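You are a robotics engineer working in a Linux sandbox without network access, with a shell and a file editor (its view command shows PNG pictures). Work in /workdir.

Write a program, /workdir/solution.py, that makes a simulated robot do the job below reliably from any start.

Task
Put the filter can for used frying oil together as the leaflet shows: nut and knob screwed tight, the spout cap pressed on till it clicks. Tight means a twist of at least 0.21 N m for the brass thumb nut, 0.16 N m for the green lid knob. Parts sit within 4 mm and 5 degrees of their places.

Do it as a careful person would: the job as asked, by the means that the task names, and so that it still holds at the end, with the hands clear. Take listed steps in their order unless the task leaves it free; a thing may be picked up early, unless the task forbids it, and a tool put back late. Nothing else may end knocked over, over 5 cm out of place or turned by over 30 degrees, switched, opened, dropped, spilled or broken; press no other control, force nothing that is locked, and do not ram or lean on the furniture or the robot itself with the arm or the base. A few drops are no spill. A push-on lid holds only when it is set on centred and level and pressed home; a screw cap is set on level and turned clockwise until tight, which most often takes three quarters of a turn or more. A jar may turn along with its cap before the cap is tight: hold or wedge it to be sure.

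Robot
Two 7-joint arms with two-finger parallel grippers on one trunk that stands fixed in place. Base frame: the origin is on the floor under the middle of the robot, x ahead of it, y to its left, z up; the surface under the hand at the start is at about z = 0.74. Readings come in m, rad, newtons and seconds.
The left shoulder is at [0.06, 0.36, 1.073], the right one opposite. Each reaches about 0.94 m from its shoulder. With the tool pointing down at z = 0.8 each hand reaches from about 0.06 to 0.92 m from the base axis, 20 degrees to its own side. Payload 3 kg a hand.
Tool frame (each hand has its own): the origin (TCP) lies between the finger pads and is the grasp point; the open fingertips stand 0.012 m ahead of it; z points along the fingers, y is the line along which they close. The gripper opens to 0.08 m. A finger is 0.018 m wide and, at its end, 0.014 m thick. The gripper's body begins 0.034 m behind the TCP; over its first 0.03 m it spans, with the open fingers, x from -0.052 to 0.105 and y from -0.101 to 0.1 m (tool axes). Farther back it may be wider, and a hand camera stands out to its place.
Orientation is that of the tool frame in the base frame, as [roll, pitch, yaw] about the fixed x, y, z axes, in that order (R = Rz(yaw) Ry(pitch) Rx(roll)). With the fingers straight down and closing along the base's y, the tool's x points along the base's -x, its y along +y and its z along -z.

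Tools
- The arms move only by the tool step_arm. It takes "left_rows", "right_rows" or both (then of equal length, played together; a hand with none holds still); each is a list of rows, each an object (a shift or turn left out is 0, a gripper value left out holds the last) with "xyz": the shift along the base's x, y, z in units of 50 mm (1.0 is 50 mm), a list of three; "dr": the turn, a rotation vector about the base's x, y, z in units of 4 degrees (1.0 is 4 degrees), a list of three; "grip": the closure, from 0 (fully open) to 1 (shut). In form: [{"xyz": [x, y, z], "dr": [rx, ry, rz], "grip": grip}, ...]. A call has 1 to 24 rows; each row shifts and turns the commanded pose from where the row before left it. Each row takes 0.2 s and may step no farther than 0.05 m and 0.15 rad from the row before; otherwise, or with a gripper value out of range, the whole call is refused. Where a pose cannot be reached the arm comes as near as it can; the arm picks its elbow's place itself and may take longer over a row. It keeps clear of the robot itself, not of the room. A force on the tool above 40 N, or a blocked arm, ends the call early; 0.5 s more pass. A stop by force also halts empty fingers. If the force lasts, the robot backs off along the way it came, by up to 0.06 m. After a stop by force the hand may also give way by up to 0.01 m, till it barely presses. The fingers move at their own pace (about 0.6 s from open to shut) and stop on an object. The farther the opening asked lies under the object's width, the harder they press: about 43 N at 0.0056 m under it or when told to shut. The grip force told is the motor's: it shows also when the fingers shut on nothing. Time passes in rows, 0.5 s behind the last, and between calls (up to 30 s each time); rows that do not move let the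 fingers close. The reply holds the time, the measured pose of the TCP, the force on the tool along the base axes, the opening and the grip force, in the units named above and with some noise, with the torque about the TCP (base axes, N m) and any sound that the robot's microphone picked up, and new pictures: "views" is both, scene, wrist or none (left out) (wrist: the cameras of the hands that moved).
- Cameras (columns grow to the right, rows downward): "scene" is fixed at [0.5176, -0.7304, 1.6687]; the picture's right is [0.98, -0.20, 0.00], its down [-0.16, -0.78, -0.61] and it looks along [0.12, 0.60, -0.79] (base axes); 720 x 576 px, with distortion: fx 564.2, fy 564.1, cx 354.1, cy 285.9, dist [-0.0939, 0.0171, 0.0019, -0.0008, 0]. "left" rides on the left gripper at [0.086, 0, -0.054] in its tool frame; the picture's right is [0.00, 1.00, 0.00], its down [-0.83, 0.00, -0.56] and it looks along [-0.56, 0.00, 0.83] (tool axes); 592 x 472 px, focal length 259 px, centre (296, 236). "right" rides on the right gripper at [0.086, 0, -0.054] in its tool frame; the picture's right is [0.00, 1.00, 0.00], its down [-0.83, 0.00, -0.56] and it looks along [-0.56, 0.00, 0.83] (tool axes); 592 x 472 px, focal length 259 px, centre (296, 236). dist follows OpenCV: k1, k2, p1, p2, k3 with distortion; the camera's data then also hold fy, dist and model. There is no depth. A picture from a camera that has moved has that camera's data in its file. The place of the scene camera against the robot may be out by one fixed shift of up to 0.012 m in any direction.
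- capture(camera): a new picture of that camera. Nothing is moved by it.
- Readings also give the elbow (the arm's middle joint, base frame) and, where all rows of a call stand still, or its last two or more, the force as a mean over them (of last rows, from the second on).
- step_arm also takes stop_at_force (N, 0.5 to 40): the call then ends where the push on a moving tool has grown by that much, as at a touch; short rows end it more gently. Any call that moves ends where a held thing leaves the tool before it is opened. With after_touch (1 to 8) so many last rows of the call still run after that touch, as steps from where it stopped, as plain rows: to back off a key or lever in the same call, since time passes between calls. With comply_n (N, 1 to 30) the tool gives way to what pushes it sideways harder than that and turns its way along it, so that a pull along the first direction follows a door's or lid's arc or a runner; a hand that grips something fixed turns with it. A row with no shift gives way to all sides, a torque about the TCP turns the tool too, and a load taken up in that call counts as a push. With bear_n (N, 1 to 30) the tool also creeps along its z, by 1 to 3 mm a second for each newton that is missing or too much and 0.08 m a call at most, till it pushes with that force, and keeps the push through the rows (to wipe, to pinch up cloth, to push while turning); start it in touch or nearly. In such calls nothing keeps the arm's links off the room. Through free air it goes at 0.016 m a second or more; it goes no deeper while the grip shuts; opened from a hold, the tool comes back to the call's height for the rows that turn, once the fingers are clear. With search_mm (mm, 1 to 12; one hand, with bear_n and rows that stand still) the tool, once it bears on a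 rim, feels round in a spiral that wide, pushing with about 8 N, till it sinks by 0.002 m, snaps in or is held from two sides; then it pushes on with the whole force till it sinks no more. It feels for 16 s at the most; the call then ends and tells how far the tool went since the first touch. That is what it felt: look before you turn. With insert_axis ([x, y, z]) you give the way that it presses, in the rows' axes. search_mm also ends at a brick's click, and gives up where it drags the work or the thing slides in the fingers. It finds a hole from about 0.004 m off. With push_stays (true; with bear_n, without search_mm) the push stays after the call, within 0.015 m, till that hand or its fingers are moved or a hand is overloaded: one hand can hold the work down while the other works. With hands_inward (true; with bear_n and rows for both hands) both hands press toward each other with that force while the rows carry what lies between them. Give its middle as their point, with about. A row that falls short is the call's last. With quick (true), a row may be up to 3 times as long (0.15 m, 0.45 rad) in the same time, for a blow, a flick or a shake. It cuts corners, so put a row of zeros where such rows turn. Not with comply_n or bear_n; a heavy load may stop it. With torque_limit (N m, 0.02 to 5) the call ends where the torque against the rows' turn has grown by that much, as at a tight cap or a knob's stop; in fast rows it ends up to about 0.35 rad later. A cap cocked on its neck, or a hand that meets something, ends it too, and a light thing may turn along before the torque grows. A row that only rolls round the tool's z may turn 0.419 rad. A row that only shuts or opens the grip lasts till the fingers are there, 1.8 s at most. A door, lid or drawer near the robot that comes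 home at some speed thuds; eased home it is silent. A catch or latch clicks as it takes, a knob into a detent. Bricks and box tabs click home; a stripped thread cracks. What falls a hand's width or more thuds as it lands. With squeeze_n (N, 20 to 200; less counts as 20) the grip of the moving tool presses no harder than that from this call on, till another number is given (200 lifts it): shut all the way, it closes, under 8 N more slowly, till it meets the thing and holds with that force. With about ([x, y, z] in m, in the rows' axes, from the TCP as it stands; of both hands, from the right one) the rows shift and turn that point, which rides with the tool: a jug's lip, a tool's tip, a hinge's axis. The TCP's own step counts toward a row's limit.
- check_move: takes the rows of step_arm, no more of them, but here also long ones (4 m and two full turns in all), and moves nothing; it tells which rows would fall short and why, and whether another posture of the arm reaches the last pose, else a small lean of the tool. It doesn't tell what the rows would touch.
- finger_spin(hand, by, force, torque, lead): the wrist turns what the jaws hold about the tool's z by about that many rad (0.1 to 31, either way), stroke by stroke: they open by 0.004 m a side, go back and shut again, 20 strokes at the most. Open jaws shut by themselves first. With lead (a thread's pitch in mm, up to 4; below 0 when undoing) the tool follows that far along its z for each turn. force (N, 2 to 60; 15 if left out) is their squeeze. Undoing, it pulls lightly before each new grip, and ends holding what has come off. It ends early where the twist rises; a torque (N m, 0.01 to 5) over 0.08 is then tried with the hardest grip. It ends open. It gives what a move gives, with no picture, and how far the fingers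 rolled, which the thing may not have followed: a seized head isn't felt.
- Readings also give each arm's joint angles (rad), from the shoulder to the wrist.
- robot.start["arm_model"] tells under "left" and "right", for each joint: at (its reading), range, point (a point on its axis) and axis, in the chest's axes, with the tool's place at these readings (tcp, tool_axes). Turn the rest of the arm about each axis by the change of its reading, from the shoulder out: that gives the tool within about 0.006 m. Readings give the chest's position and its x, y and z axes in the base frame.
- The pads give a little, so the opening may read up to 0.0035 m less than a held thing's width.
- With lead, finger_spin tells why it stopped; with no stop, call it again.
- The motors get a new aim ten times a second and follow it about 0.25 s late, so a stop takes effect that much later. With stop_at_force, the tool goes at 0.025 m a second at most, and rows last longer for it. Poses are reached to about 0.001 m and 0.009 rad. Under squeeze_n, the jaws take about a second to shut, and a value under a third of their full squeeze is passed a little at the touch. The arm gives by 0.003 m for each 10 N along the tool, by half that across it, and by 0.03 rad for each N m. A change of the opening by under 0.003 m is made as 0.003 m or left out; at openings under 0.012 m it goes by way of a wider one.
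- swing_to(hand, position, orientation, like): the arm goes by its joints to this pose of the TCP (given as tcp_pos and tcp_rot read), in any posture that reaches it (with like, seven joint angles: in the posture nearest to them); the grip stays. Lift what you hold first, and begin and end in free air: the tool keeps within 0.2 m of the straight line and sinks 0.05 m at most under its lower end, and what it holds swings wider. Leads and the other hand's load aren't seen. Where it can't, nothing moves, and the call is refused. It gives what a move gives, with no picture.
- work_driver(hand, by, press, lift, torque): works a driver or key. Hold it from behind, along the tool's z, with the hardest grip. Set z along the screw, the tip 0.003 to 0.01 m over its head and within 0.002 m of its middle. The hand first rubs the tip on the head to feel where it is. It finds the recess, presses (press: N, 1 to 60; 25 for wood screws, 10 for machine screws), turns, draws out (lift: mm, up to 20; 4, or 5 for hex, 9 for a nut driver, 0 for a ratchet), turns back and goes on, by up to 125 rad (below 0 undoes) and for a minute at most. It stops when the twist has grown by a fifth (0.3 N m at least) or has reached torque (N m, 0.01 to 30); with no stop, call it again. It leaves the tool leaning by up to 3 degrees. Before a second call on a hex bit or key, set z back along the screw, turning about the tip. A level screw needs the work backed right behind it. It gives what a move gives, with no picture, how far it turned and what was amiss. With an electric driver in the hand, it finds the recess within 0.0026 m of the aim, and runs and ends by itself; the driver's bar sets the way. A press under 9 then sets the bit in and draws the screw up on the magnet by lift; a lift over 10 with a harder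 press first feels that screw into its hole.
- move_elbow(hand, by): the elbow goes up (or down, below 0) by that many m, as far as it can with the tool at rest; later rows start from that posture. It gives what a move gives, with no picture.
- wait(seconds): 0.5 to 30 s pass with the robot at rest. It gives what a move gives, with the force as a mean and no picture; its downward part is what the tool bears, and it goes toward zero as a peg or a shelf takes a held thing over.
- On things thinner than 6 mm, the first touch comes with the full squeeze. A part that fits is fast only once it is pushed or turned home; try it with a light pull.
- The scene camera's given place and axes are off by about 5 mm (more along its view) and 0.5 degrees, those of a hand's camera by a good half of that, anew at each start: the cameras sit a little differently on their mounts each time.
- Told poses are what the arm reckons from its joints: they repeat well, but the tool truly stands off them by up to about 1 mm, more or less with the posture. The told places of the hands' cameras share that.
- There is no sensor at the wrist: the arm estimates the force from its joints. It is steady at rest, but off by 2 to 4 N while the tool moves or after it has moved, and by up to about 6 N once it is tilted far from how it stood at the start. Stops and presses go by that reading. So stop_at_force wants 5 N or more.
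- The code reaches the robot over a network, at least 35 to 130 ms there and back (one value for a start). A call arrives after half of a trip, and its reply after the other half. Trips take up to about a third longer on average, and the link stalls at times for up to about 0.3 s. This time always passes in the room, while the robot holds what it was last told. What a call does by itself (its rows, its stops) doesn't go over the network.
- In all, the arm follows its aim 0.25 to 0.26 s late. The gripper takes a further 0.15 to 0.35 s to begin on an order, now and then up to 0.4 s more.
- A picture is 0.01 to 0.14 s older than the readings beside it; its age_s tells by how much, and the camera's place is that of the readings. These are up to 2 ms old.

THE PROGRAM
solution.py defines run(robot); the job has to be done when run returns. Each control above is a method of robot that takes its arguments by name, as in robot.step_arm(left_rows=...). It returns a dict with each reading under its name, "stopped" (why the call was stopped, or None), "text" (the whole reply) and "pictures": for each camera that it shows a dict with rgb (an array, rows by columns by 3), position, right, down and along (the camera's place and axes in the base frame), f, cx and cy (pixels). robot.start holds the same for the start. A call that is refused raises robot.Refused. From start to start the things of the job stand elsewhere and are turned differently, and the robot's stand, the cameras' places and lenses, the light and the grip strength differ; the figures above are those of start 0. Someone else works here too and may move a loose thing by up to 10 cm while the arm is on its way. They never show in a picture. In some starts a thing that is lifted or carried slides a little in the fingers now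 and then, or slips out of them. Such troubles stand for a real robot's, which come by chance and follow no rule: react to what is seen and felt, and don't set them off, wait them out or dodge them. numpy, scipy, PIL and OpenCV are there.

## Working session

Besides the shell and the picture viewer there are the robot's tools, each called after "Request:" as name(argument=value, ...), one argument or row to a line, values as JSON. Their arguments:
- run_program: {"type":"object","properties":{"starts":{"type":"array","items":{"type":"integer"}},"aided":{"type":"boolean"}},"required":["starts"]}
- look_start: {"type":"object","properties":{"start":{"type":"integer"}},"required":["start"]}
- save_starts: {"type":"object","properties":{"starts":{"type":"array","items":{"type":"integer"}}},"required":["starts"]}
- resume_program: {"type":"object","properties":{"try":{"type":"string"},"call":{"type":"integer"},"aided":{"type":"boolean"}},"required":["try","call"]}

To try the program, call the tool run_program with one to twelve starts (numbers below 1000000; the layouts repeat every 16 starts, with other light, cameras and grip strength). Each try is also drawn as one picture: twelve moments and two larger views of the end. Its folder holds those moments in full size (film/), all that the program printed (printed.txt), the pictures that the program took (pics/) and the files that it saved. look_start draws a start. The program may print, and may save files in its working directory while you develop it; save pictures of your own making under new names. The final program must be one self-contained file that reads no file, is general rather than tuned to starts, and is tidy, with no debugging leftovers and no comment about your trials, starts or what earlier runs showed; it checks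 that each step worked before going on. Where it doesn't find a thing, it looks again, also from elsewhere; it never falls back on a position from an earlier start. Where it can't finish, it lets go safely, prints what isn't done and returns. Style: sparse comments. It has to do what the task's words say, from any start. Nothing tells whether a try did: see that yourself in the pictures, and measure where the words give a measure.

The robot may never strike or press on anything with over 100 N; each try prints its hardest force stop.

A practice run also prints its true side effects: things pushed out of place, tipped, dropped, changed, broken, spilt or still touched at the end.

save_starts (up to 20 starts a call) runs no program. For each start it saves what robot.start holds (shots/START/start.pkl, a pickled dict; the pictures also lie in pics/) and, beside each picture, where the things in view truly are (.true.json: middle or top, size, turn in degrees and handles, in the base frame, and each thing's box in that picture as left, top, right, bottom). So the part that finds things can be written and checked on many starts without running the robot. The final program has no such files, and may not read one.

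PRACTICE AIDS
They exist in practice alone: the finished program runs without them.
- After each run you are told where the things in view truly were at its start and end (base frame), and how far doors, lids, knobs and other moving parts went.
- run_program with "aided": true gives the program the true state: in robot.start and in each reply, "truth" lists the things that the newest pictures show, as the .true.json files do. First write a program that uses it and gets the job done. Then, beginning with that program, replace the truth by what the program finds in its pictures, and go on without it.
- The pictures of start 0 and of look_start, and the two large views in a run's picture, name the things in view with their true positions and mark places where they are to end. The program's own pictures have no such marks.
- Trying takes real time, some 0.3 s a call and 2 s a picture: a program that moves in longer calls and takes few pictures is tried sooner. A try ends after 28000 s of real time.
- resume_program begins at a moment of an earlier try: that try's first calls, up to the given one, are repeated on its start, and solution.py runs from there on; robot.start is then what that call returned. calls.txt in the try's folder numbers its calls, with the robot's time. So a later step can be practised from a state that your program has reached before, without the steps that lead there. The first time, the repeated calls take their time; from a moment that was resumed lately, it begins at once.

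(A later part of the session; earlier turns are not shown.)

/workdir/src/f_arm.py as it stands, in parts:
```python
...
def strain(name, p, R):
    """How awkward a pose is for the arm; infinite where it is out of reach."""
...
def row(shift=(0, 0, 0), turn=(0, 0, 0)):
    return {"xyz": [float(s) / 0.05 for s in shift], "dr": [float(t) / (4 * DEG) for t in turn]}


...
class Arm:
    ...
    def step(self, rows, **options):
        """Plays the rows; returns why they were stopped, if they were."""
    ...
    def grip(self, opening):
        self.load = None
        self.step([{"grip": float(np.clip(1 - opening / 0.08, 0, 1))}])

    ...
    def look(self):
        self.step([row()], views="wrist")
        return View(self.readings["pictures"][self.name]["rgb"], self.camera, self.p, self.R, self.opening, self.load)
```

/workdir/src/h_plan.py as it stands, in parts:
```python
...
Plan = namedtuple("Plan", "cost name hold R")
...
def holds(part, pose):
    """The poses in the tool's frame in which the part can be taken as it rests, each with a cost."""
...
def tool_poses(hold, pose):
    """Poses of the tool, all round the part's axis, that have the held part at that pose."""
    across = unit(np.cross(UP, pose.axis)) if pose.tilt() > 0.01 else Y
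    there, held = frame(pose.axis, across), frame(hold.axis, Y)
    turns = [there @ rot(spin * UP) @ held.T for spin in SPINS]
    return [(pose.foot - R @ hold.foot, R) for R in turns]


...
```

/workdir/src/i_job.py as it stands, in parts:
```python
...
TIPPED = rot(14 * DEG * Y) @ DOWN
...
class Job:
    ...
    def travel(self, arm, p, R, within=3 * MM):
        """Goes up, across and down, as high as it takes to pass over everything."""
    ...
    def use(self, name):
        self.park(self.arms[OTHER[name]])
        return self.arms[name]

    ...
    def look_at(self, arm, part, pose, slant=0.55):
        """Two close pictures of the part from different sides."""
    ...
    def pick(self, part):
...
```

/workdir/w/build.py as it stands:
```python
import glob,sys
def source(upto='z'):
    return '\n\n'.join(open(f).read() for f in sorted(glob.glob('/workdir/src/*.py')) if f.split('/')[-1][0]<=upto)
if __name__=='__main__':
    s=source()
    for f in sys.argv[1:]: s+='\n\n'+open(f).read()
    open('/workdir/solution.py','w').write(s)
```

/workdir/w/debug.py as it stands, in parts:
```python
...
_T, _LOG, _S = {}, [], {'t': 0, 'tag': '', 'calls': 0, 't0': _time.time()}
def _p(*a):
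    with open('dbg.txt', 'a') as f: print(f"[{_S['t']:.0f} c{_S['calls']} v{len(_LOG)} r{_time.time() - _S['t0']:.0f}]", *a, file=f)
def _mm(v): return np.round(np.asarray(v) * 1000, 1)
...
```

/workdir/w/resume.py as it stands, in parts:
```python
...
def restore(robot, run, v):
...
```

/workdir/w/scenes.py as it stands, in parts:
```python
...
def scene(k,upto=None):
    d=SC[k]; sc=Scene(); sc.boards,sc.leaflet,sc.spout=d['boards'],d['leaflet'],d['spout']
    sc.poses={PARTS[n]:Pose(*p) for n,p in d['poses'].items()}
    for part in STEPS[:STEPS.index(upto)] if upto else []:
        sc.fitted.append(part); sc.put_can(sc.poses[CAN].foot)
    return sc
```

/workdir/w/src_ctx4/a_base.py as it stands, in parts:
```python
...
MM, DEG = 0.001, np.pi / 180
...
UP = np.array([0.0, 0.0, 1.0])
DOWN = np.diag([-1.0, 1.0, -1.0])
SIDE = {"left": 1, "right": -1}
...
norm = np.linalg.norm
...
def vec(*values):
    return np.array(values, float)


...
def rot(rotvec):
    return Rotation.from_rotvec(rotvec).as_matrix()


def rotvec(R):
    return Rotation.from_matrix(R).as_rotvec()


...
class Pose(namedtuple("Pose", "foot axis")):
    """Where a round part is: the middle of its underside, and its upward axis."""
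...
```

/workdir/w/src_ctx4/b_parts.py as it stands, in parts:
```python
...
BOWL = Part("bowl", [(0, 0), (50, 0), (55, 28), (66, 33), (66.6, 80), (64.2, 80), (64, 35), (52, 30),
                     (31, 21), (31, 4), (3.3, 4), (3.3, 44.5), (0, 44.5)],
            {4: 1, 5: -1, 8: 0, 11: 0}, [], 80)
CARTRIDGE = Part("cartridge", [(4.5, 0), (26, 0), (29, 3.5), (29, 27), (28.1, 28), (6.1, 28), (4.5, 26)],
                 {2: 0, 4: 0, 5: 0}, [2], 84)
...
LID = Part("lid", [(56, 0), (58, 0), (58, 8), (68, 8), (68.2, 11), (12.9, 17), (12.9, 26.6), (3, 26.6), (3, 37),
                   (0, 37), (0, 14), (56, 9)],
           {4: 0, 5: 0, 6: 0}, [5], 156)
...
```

View /workdir/w/a.png

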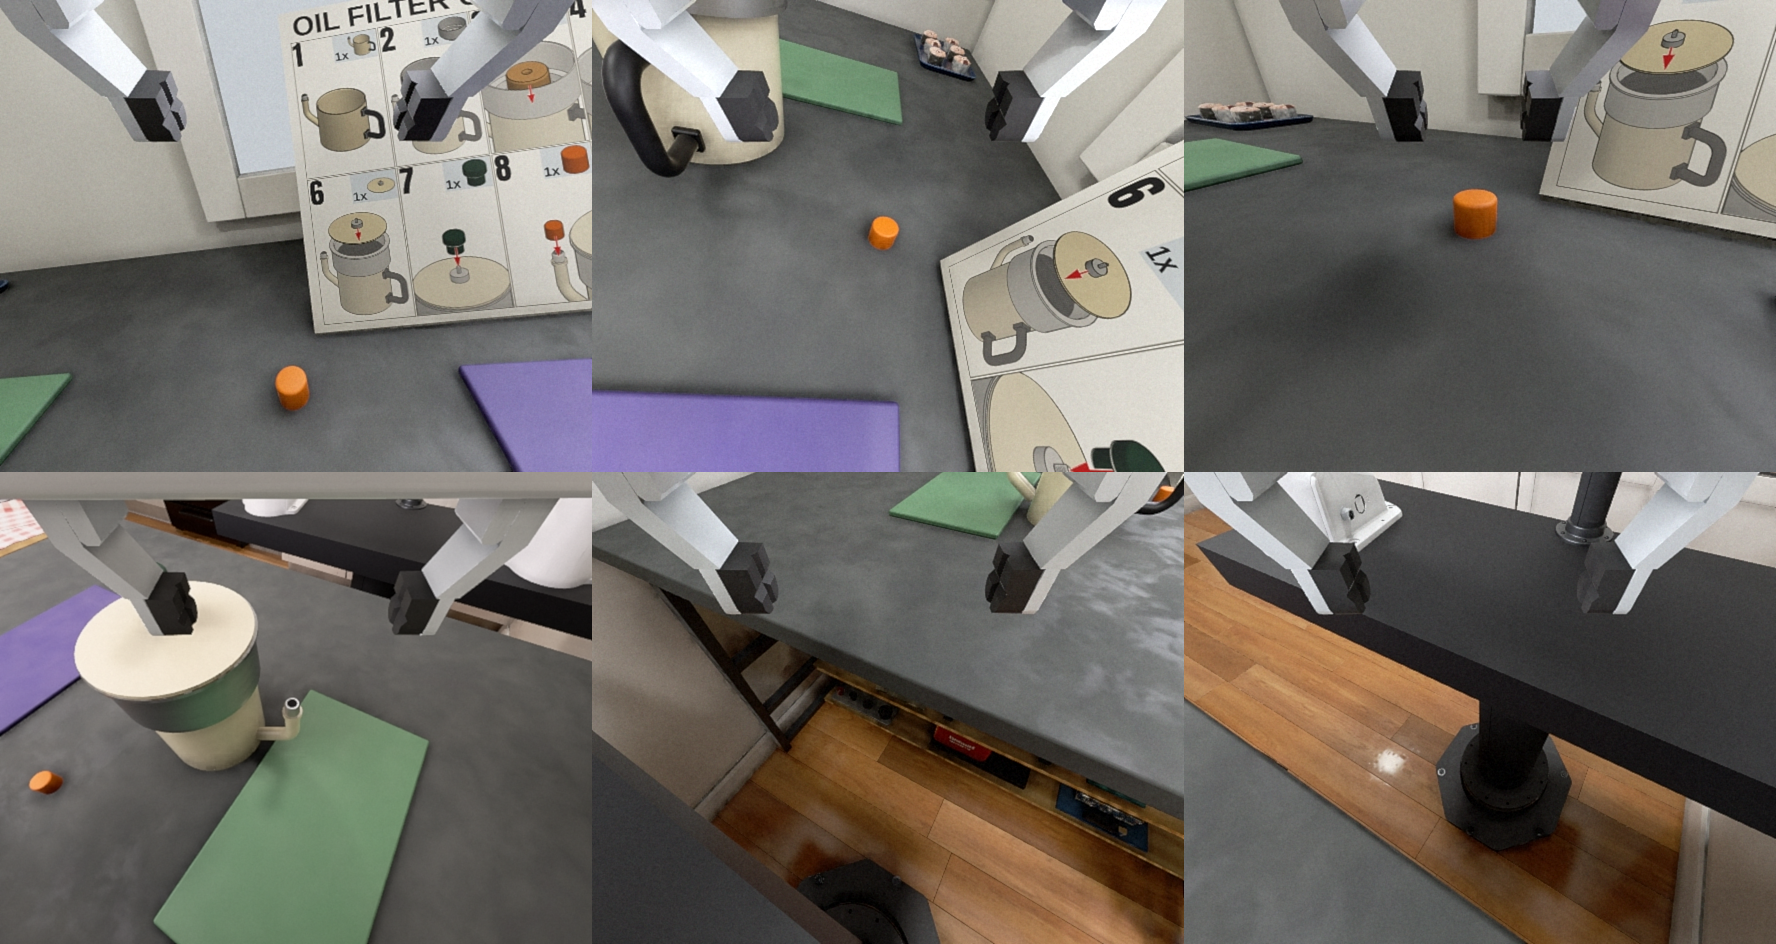

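```bash
cd /workdir && ls runs/024_start0/film runs/022_start0/film runs/022_start0/pics | tail -30; python - <<'EOF'
import cv2,glob,numpy as np
ims=[]
for r in ('022_start0','024_start0'):
    f=sorted(glob.glob(f'/workdir/runs/{r}/film/*.png'))[-1]; im=cv2.imread(f); print(im.shape); ims.append(cv2.resize(im,(900,int(900*im.shape[0]/im.shape[1]))))
cv2.imwrite('/workdir/w/a.png',np.hstack(ims))
EOF
```

```text
130_left.json
130_left.png
134_left.json
134_left.png
148_left.json
148_left.png
151_left.json
151_left.png
154_left.json
154_left.png
169_left.json
169_left.png
171_left.json
171_left.png
175_left.json
175_left.png

runs/024_start0/film:
00_0s.png
01_16s.png
02_31s.png
03_54s.png
04_70s.png
05_90s.png
06_114s.png
07_137s.png
08_165s.png
09_194s.png
10_228s.png
11_266s.png
(400, 640, 3)
(400, 640, 3)
```

View /workdir/w/a.png

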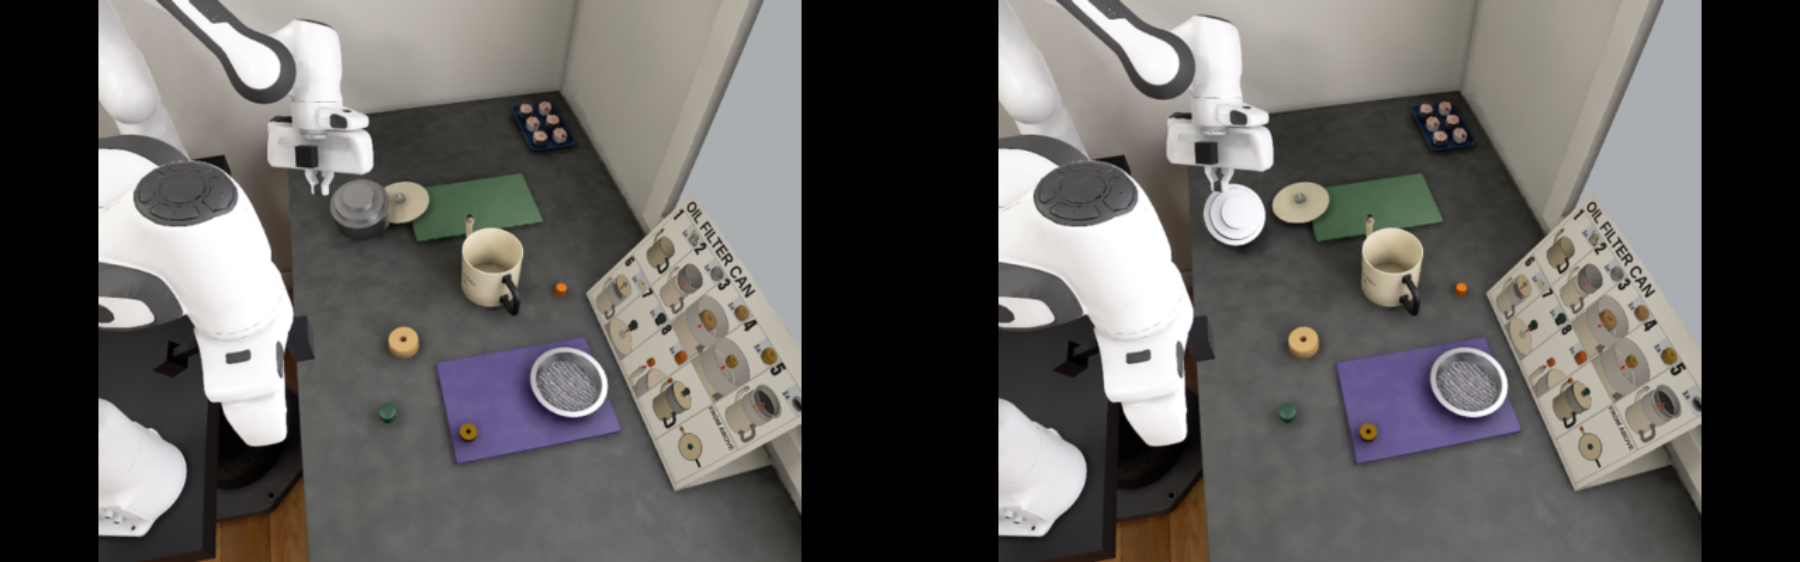

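```bash
cd /workdir && cat >> w/resume.py <<'EOF'
def true_pose(part, axis=UP):
    return Pose(np.array(_T[part]['centre']) - axis * part.height / 2, axis)
def overturn(job, part, name, spot, lean=30, by=125, z=.87):
    """test helper: picks the part and lets it go turned over"""
    sc = job.scene
    R0 = rot(lean * DEG * Y) @ rot(np.pi * UP) @ DOWN
    def plan(part):
        o = [(norm(rotvec(R @ R0.T)) + 5 * (hold.foot[1] * SIDE[name] < -.01), hold, R) for c, hold in holds(part, sc.poses[part]) for p, R in tool_poses(hold, sc.poses[part]) if strain(name, p, R) < 9]
        c, hold, R = min(o, key=lambda o: o[0]); return Plan(c, name, hold, R)
    job.plan = plan; job.pick(part); del job.plan
    arm = job.arms[name]
    job.travel(arm, vec(*spot, .97), R0)
    arm.step([row(turn=-by * DEG / 24 * Y)] * 24)
    arm.step([row((z - .97) / 5 * UP)] * 5)
    _p('turned', _mm(arm.p), arm.R[:, 2])
    arm.grip(.08); arm.step([row(vec(-.012, 0, .012))] * 8); arm.step([row(turn=(by - lean) * DEG / 24 * Y)] * 24)
    job.travel(arm, vec(*spot, 1.05), TIPPED); arm.look(); _p('landed', _T[part])
def portraits(job, part, name, n=2):
    arm = job.use(name); arm.grip(.08); _S['tag'] = 'portrait ' + part.name
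    pose = job.scene.poses[part] = true_pose(part)
    for slant in (.4, 1.0)[:n]: job.look_at(arm, part, pose, slant)
    _p('portrait', _T[part])
EOF
cat > w/x.py <<'EOF'
@resumed
def run(robot):
    job=restore(robot,'022_start0',28); arm=job.arms['left']; arm.load=None
    arm.grip(.08); job.travel(arm,vec(.45,.15,1.08),TIPPED); arm.look(); _p(_T)
    portraits(job,BOWL,'left')
    overturn(job,CARTRIDGE,'right',(.62,-.15),by=135,z=.85); portraits(job,CARTRIDGE,'right',1)
    overturn(job,LID,'left',(.68,.33)); portraits(job,LID,'left')
EOF
python w/build.py w/debug.py w/resume.py w/x.py
```

```text
(no output)
```

Request:
resume_program(
  try="024_start0",
  call=163,
  aided=true,
)

```text
start 0: the program ran to its end; ended at 336 s after 29 calls; force stops 0; side effects: none; picture: runs/028_start0/film.png
truly, at the start (base frame, m): cream oil can middle [0.743, -0.071, 0.795], turned -77.0 degrees; filter bowl middle [0.904, 0.17, 0.788], turned -109.0 degrees; filter cartridge middle [0.54, -0.184, 0.754], turned -167.0 degrees; mesh sieve middle [0.819, -0.338, 0.761], turned 89.0 degrees; oil can lid middle [0.594, 0.2, 0.764], turned 18.0 degrees; brass thumb nut middle [0.621, -0.39, 0.757], turned 89.0 degrees; green lid knob middle [0.489, -0.324, 0.755], turned 9.0 degrees; spout cap middle [0.883, -0.121, 0.749], turned 72.0 degrees; purple drying board middle [0.741, -0.337, 0.744], turned -91.0 degrees; green drying board middle [0.76, 0.162, 0.744], turned -90.0 degrees
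truly, at the end (base frame, m): cream oil can middle [0.742, -0.071, 0.795], turned -78.0 degrees; filter bowl middle [0.51, -0.202, 0.78], turned 175.0 degrees; mesh sieve middle [0.819, -0.338, 0.761], turned 89.0 degrees; oil can lid middle [0.594, 0.2, 0.764], turned 18.0 degrees; brass thumb nut middle [0.621, -0.39, 0.757], turned 89.0 degrees; green lid knob middle [0.489, -0.324, 0.755], turned 9.0 degrees; spout cap middle [0.883, -0.121, 0.749], turned 72.0 degrees; purple drying board middle [0.741, -0.337, 0.744], turned -91.0 degrees; green drying board middle [0.76, 0.162, 0.744], turned -90.0 degrees
CRASH
```

```bash
cd /workdir; ls; wc -l src/*.py
```

```text
pics
runs
shots
solution.py
src
start0
w
   90 src/a_base.py
   93 src/b_parts.py
  184 src/c_camera.py
   63 src/d_fit.py
  165 src/e_find.py
  146 src/f_arm.py
  116 src/g_scene.py
  236 src/h_plan.py
  524 src/i_job.py
 1617 total
```

```bash
cd /workdir; cat src/a_base.py src/b_parts.py src/c_camera.py
```

```text
"""Puts the filter can together: bowl, cartridge, nut, sieve, lid, knob, spout cap."""
from collections import namedtuple
from copy import copy
from functools import cached_property
from itertools import islice, product

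import cv2
import numpy as np
from scipy.spatial import cKDTree
from scipy.spatial.transform import Rotation

MM, DEG = 0.001, np.pi / 180
TABLE, BOARD = 0.74, 0.008
UP = np.array([0.0, 0.0, 1.0])
DOWN = np.diag([-1.0, 1.0, -1.0])
SIDE = {"left": 1, "right": -1}
OTHER = {"left": "right", "right": "left"}
norm = np.linalg.norm


class Trouble(Exception):
    """A step did not work out and may be tried again."""


class Lost(Trouble):
    """Something is not where it was last seen."""


def vec(*values):
    return np.array(values, float)


def unit(v):
    return v / (norm(v, axis=-1, keepdims=True) + 1e-12)


def flat(v):
    return v * [1, 1, 0]


def heading(angle):
    return np.stack([np.cos(angle), np.sin(angle), 0 * angle], -1)


def circle(n):
    return heading(np.arange(n) * 2 * np.pi / n)


def bearing(v):
    return np.arctan2(v[1], v[0])


def wrap(angle):
    return (angle + np.pi) % (2 * np.pi) - np.pi


def rot(rotvec):
    return Rotation.from_rotvec(rotvec).as_matrix()


def rotvec(R):
    return Rotation.from_matrix(R).as_rotvec()


def between(a, b):
    return np.arccos(np.clip(a @ b, -1, 1))


def swing(a, b):
    """The least rotation that takes direction a to direction b."""
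    axis = np.cross(a, b)
    if norm(axis) < 1e-9:
        axis = np.cross(a, [0.6, 0.64, 0.48])
    return rot(unit(axis) * between(a, b))


class Pose(namedtuple("Pose", "foot axis")):
    """Where a round part is: the middle of its underside, and its upward axis."""

    def at(self, height):
        return self.foot + height * self.axis

    def tilt(self):
        return between(self.axis, UP)

    def out_of(self, p, R):
        return Pose(p + R @ self.foot, R @ self.axis)

    def into(self, p, R):
        return Pose((self.foot - p) @ R, self.axis @ R)
class Part:
    """A solid of revolution.

    outline: its section as (radius, height) corners in mm, counter-clockwise.
    rings: the corners that show as edges, each with its brighter side (1 inside, -1 outside, 0 either).
    walls: the corners from which an outer wall rises.
    seat: the height of its underside above the can's, once it is fitted.
    """

    def __init__(self, name, outline, rings, walls, seat):
        self.name, self.rings, self.walls = name, rings, walls
        self.outline, self.seat = np.array(outline) * MM, seat * MM
        self.radius, self.height = self.outline.max(0)
        self.small = self.radius < 0.04
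        self.run = np.roll(self.outline, -1, 0) - self.outline

    def middle(self, pose):
        return pose.at(self.height / 2)

    @cached_property
    def skin(self):
        rings = [a + run * t for a, run in zip(self.outline, self.run)
                 for t in np.linspace(0, 1, int(norm(run) / 0.009) + 1, endpoint=False)]
        return np.vstack([r * circle(max(12, int(r / MM))) + h * UP for r, h in rings])

    def surface(self, pose):
        return pose.foot + self.skin @ swing(UP, pose.axis).T

    def contour(self, pose, eye, spacing):
        """Points on the edges seen from eye, with their tangents and brighter sides."""
        frame = swing(UP, pose.axis)
        e = (eye - pose.foot) @ frame
        points, tangents, sides = [], [], []
        for k, side in self.rings.items():
            r, h = self.outline[k]
            n = int(np.clip(2 * np.pi * r / spacing, 10, 110))
            a = np.arange(n) * 2 * np.pi / n
            points.append(r * heading(a) + h * UP)
            tangents.append(heading(a + np.pi / 2) * np.sign(e[2] - h))
            sides.append(np.full(n, side))
        for k in self.walls:
            (r, h), (dr, dh) = self.outline[k], self.run[k]
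            cos = (r + (e[2] - h) * dr / dh) / (norm(e[:2]) + 1e-9)
            if abs(cos) < 1:
                t = np.linspace(0.15, 0.85, int(np.clip(dh * np.sqrt(1 - cos ** 2) / spacing, 2, 14)))[:, None]
                for a in bearing(e) + np.arccos(cos) * vec(1, -1):
                    points.append((r + t * dr) * heading(a) + (h + t * dh) * UP)
                    tangents.append(np.tile(unit(dr * heading(a) + dh * UP), (len(t), 1)))
                    sides.append(np.zeros(len(t)))
        return pose.foot + np.vstack(points) @ frame.T, np.vstack(tangents) @ frame.T, np.concatenate(sides)

    def hides(self, pose, points, eye):
        """Whether the part lies between each of the points and eye."""
        frame = swing(UP, pose.axis)
        o, d = (points - pose.foot) @ frame, unit(eye - points) @ frame
        (r0, h0), (dr, dh) = self.outline.T, self.run.T
        u, v = dh * r0 + dr * (o[:, 2:] - h0), dr * d[:, 2:]
        a = dh ** 2 * (d[:, :2] ** 2).sum(1)[:, None] - v * v
        b = dh ** 2 * (o[:, :2] * d[:, :2]).sum(1)[:, None] - u * v
        c = dh ** 2 * (o[:, :2] ** 2).sum(1)[:, None] - u * u
        disc = np.where(dh == 0, 0, b * b - a * c)
        hidden = np.zeros(len(points), bool)
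        for sign in (1, -1):
            t = (sign * np.sqrt(np.abs(disc)) - b) / (a + 1e-30)
            q = o[:, None] + t[..., None] * d[:, None]
            s = ((norm(q[..., :2], axis=2) - r0) * dr + (q[..., 2] - h0) * dh) / (dr ** 2 + dh ** 2)
            met = (disc >= 0) & ((u + v * t) * dh >= 0) & (s > 0) & (s < 1)
            hidden |= (met & (t > 0.8 * MM)).any(1)
        return hidden


CAN = Part("can", [(0, 0), (57, 0), (59.8, 2.5), (60.1, 110), (57.4, 110), (57.4, 3), (0, 3)],
           {2: 0, 3: 1, 4: -1}, [2], 0)
BOWL = Part("bowl", [(0, 0), (50, 0), (55, 28), (66, 33), (66.6, 80), (64.2, 80), (64, 35), (52, 30),
                     (31, 21), (31, 4), (3.3, 4), (3.3, 44.5), (0, 44.5)],
            {4: 1, 5: -1, 8: 0, 11: 0}, [], 80)
CARTRIDGE = Part("cartridge", [(4.5, 0), (26, 0), (29, 3.5), (29, 27), (28.1, 28), (6.1, 28), (4.5, 26)],
                 {2: 0, 4: 0, 5: 0}, [2], 84)
NUT = Part("nut", [(3.5, 0), (8, 0), (8, 5), (14.6, 5), (14.8, 18), (3.5, 18)],
           {1: 0, 3: 0, 4: 0, 5: 0}, [3], 112)
SIEVE = Part("sieve", [(0, 0), (55, 0), (62, 24.5), (70, 24.5), (70.2, 27), (59.7, 26.7), (54, 3), (0, 3)],
             {4: 0, 5: 0}, [], 136)
LID = Part("lid", [(56, 0), (58, 0), (58, 8), (68, 8), (68.2, 11), (12.9, 17), (12.9, 26.6), (3, 26.6), (3, 37),
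                   (0, 37), (0, 14), (56, 9)],
           {4: 0, 5: 0, 6: 0}, [5], 156)
KNOB = Part("knob", [(0, 0), (11.3, 0), (11.3, 15), (15.5, 15.5), (15.7, 27), (12, 29), (0, 30)],
            {1: 0, 3: 0, 4: 0}, [1, 3], 182)
CAP = Part("cap", [(7.5, 0), (11, 0), (11, 17.2), (9, 18), (0, 18), (0, 16), (7.5, 16)],
           {0: 0, 1: 0, 2: 0}, [1], 96)
SPOUT = Part("spout", [(0, 0), (9.5, 0), (9.5, 5), (7.2, 5), (7.2, 17), (5, 17), (5, 7), (0, 7)],
             {2: 0, 3: 0, 4: 0, 5: 0}, [3], 91)
STEPS = [BOWL, CARTRIDGE, NUT, SIEVE, LID, KNOB, CAP]
SPOUT_REACH = 0.1055
LENS = vec(0.086, 0, -0.054)
LENS_AXES = np.array([[0, 1, 0], [-0.82707, 0, -0.5621], [-0.5621, 0, 0.82707]]).T
# The white outline of a finger as its hand's camera sees it: pairs of ends, in mm from the pad's face.
FINGER_EDGES = np.array([
    [(8.47, 9.2, 10.79), (8.18, 14.32, 10.9)], [(8.71, 14.42, 10.32), (9.08, 14.33, -8.55)],
    [(9.3, 15.99, -6.11), (10.52, 25.16, -21.91)], [(10.55, 25.14, -21.93), (10.51, 25.19, -34.0)],
    [(8.92, 9.23, -8.03), (8.88, 9.04, 10.34)], [(-8.99, 7.71, -5.46), (9.59, 7.81, -5.27)],
    [(-9.66, 12.23, -13.06), (-9.11, 7.81, -5.37)]]) * MM
FINGER_BOXES = np.array([
    [(-10, -0.5, -9.5), (10, 15.5, 12)], [(-11, 7, -14), (11, 21.5, -5)],
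    [(-11, 11, -21), (11, 25.5, -12)], [(-12, 8, -40), (12, 26.5, -18)], [(-22, -45, -90), (22, 110, -34)]]) * MM
# Ranges of log brightness, hue and chroma.
COLOURS = {
    "can": ((-0.6, 1.2), (-10, 45), (0.06, 0.45)), "bowl": ((-3, 2), (-180, 180), (0, 0.3)),
    "cartridge": ((-0.4, 1.2), (0, 38), (0.26, 0.8)), "nut": ((-1.5, 1.2), (-8, 18), (0.55, 3)),
    "sieve": ((0.05, 2), (-180, 180), (0, 0.16)), "lid": ((0.3, 2), (-180, 180), (0, 0.3)),
    "knob": ((-1.5, 0.6), (-120, -78), (0.12, 0.8)), "cap": ((-1.2, 1.2), (17, 45), (0.6, 3)),
    "purple board": ((-0.7, 0.7), (145, 175), (0.17, 0.7)), "green board": ((-0.7, 0.7), (-80, -55), (0.15, 0.5)),
    "paper": ((0.2, 2), (-180, 180), (0, 0.25)), "handle": ((-3, -0.25), (-180, 180), (0, 0.3)),
    "table": ((-0.6, 0.4), (-180, 180), (0, 0.09))}


def sample(image, uv):
    grid = uv.reshape(-1, uv.shape[-2], 2).astype(np.float32)
    values = cv2.remap(image, grid[..., 0], grid[..., 1], cv2.INTER_LINEAR, borderMode=cv2.BORDER_REPLICATE)
    return values.reshape(uv.shape[:-1] + image.shape[2:])


def robust_step(J, misfit, prior, offset):
    """One Gauss-Newton step that gives little weight to stray points; prior pulls offset to zero."""
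    weight = 1 / (1 + misfit ** 2 / 4) ** 2
    H = (J.T * weight) @ J + prior
    return np.linalg.solve(H, (J.T * weight) @ misfit - prior @ offset)


class Sight:
    """The geometry of a hand's camera at one pose of that hand."""

    def __init__(self, camera, p, R, opening, load=None):
        self.camera, self.tool, self.opening, self.load = camera, (p, R), opening, load
        self.f, self.centre, self.size = camera.f, camera.centre, camera.size
        self.mount(camera.shift)

    def mount(self, shift):
        p, R = self.tool
        self.eye, self.axes = p + R @ (LENS + shift[:3]), R @ LENS_AXES @ rot(shift[3:])

    def pixel(self, points):
        q = (points - self.eye) @ self.axes
        return q[..., :2] / np.maximum(q[..., 2:], 1e-4) * self.f + self.centre

    def ray(self, uv):
        d = (uv - self.centre) / self.f
        return np.concatenate([d, np.ones_like(d[..., :1])], -1) @ self.axes.T

    def on_level(self, uv, z):
        d = self.ray(uv)
        return self.eye + d * (z - self.eye[2]) / np.minimum(d[..., 2:], -1e-3)

    def inside(self, uv):
        return ((uv > 3) & (uv < self.size - 4)).all(-1)

    def shows(self, points):
        """Whether the points are in the picture and clear of the hand's own fingers and load."""
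        p, R = self.tool
        o, eye = (points - p) @ R, (self.eye - p) @ R
        boxes = FINGER_BOXES + [0, self.opening / 2, 0]
        boxes = np.vstack([boxes, boxes * [1, -1, 1]])
        t = (boxes - o[:, None, None]) / (eye - o + 1e-12)[:, None, None]
        hit = np.maximum(t.min(2).max(2), 0) < t.max(2).min(2)
        covered = hit.any(1) | (self.load.part.hides(self.load.hold, o, eye) if self.load else False)
        return self.inside(self.pixel(points)) & ~covered


class View(Sight):
    """A picture taken from a sight."""

    def __init__(self, rgb, *sight):
        super().__init__(*sight)
        self.smooth = cv2.GaussianBlur(rgb.astype(np.float32), (0, 0), 0.7)
        self.tones = self.smooth @ np.float32([[0.33, 1.1, 0.35], [0.34, -1.1, 0.35], [0.33, 0, -0.7]])

    @cached_property
    def free(self):
        """The pixels that the hand's own fingers and load leave free."""
        p, R = self.tool
        mask = np.ones(self.smooth.shape[:2], np.uint8)
        solids = [np.array(list(product(*box.T))) * [1, side, 1]
                  for box, side in product(FINGER_BOXES + [0, self.opening / 2, 0], (1, -1))]
        for corners in solids + ([self.load.part.surface(self.load.hold)] if self.load else []):
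            corners[:, 2] = np.maximum(corners[:, 2], -0.05)
            cv2.fillConvexPoly(mask, cv2.convexHull(self.pixel(p + corners @ R.T).astype(np.int32)), 0)
        return cv2.erode(mask, np.ones((5, 5), np.uint8)) > 0

    @cached_property
    def colours(self):
        """Log brightness, hue (degrees from yellow toward red) and chroma, all against the table's grey."""
        r, g, b = cv2.split(np.log((self.smooth + 10) / (self.camera.grey + 10)))
        red, yellow = r - g, (r + g) / 2 - b
        return cv2.merge([(r + g + b) / 3, np.degrees(np.arctan2(red, yellow)), np.hypot(red, yellow)])

    def mask(self, name):
        return cv2.inRange(self.colours, *zip(*COLOURS[name])) > 0

    def across(self, points, tangents):
        """The pixels of edge points, the edges' normals there, and pixels along those per metre of shift."""
        uv = self.pixel(points)
        t = unit(self.pixel(points + 1e-4 * tangents) - uv)
        n = np.stack([-t[:, 1], t[:, 0]], 1)
        depth = (points - self.eye) @ self.axes[:, 2:]
        slope = np.c_[n * self.f, -(n * (uv - self.centre)).sum(1)] / depth
        return uv, n, slope @ self.axes.T

    def contrast(self, uv, n, side, reach):
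        """How much of an edge there is at half-pixel steps along each normal, from 0 to 1."""
        s = np.arange(-2 * reach - 2, 2 * reach + 3) / 2
        tones = sample(self.tones, uv[:, None] + n[:, None] * s[:, None])
        step = tones[:, :-4] - tones[:, 4:]
        size = norm(step, axis=2) * (step[..., 0] * side[:, None] >= 0)
        return s[2:-2], size ** 2 / (size ** 2 + 1.2 * (tones[:, 2:-2, 0] + 20))

    def edges(self, uv, n, side, reach):
        """The offsets of the likeliest edges along the normals, and their strengths."""
        s, c = self.contrast(uv, n, side, reach + 1)
        peak = (c[:, 1:-1] >= c[:, :-2]) & (c[:, 1:-1] > c[:, 2:])
        worth = peak * c[:, 1:-1] * np.exp(-0.5 * (s[1:-1] / (0.8 * reach)) ** 2)
        k, i = worth.argmax(1), np.arange(len(uv))
        a, b, d = (np.sqrt(c[i, k + j] / (1 - c[i, k + j])) for j in range(3))
        fine = np.clip(0.5 * (a - d) / (a - 2 * b + d - 1e-9), -0.5, 0.5)
        return s[k + 1] + fine / 2, c[i, k + 1] * peak[i, k]


class Camera:
    """What a hand's camera is found to be like: its place on its mount, and the table's colour in it."""

    def __init__(self, picture):
        self.f, self.centre = picture["f"], vec(picture["cx"], picture["cy"]) - 0.5
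        self.size = vec(*picture["rgb"].shape[1::-1])
        self.shift, self.grey = np.zeros(6), np.full(3, 100, np.float32)

    @staticmethod
    def finger_edges(view):
        t = np.linspace(0.15, 0.85, 9)[:, None, None]
        a, b = FINGER_EDGES[:, 0], FINGER_EDGES[:, 1]
        points = (a + t * (b - a)).reshape(-1, 3) + [0, view.opening / 2, 0]
        tangents = np.tile(unit(b - a), (len(t), 1))
        p, R = view.tool
        return p + np.vstack([points, points * [1, -1, 1]]) @ R.T, np.vstack([tangents, tangents * [-1, 1, -1]]) @ R.T

    def calibrate(self, views):
        """Finds the mount from the fingers in the pictures; returns the share of their edges that fit."""
        grid = np.array(list(product(np.arange(-14, 15, 1.5) * MM, repeat=3)))
        score = 0
        for view in views:
            view.mount(np.zeros(6))
            points, tangents = self.finger_edges(view)
            n = view.across(points, tangents)[1]
            uv = view.pixel(points - (grid @ view.tool[1].T)[:, None])
            grey = cv2.GaussianBlur(view.tones[..., 0], (0, 0), 1.3)
            score += np.clip(sample(grey, uv + 2 * n) - sample(grey, uv - 2 * n), 0, 60).sum(1)
        self.shift = np.r_[grid[score.argmax()], 0, 0, 0]
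        prior = np.diag(vec(4 * MM, 4 * MM, 4 * MM, 0.25 * DEG, 0.25 * DEG, 0.25 * DEG) ** -2)
        for reach in (5, 4, 3, 2, 2, 2, 2):
            J, misfit = [], []
            for view in views:
                view.mount(self.shift)
                points, tangents = self.finger_edges(view)
                uv, n, slope = view.across(points, tangents)
                off, strength = view.edges(uv, n, -np.ones(len(uv)), reach)
                use = (strength > 0.5) & view.inside(uv + [0, 20])
                J.append(np.c_[-slope @ view.tool[1], np.cross(slope, points - view.eye) @ view.axes][use])
                misfit.append(off[use])
            noise = 0.15 * reach
            misfit = np.concatenate(misfit)
            self.shift = self.shift + robust_step(np.vstack(J) / noise, misfit / noise, prior, self.shift)
        floor = np.array([(x, y, TABLE) for x in np.arange(0.4, 0.85, 0.02) for y in np.arange(-0.45, 0.5, 0.02)])
        seen = []
        for view in views:
            view.mount(self.shift)
            seen.append(sample(view.smooth, view.pixel(floor[view.shows(floor)])))
        seen = np.vstack(seen) + 1
        cast = np.median(seen / seen.mean(1, keepdims=True), 0)
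        self.grey = np.float32(cast * np.median(seen.mean(1)))
        return (np.abs(misfit) < 0.7).sum() / (len(views) * len(points))
```

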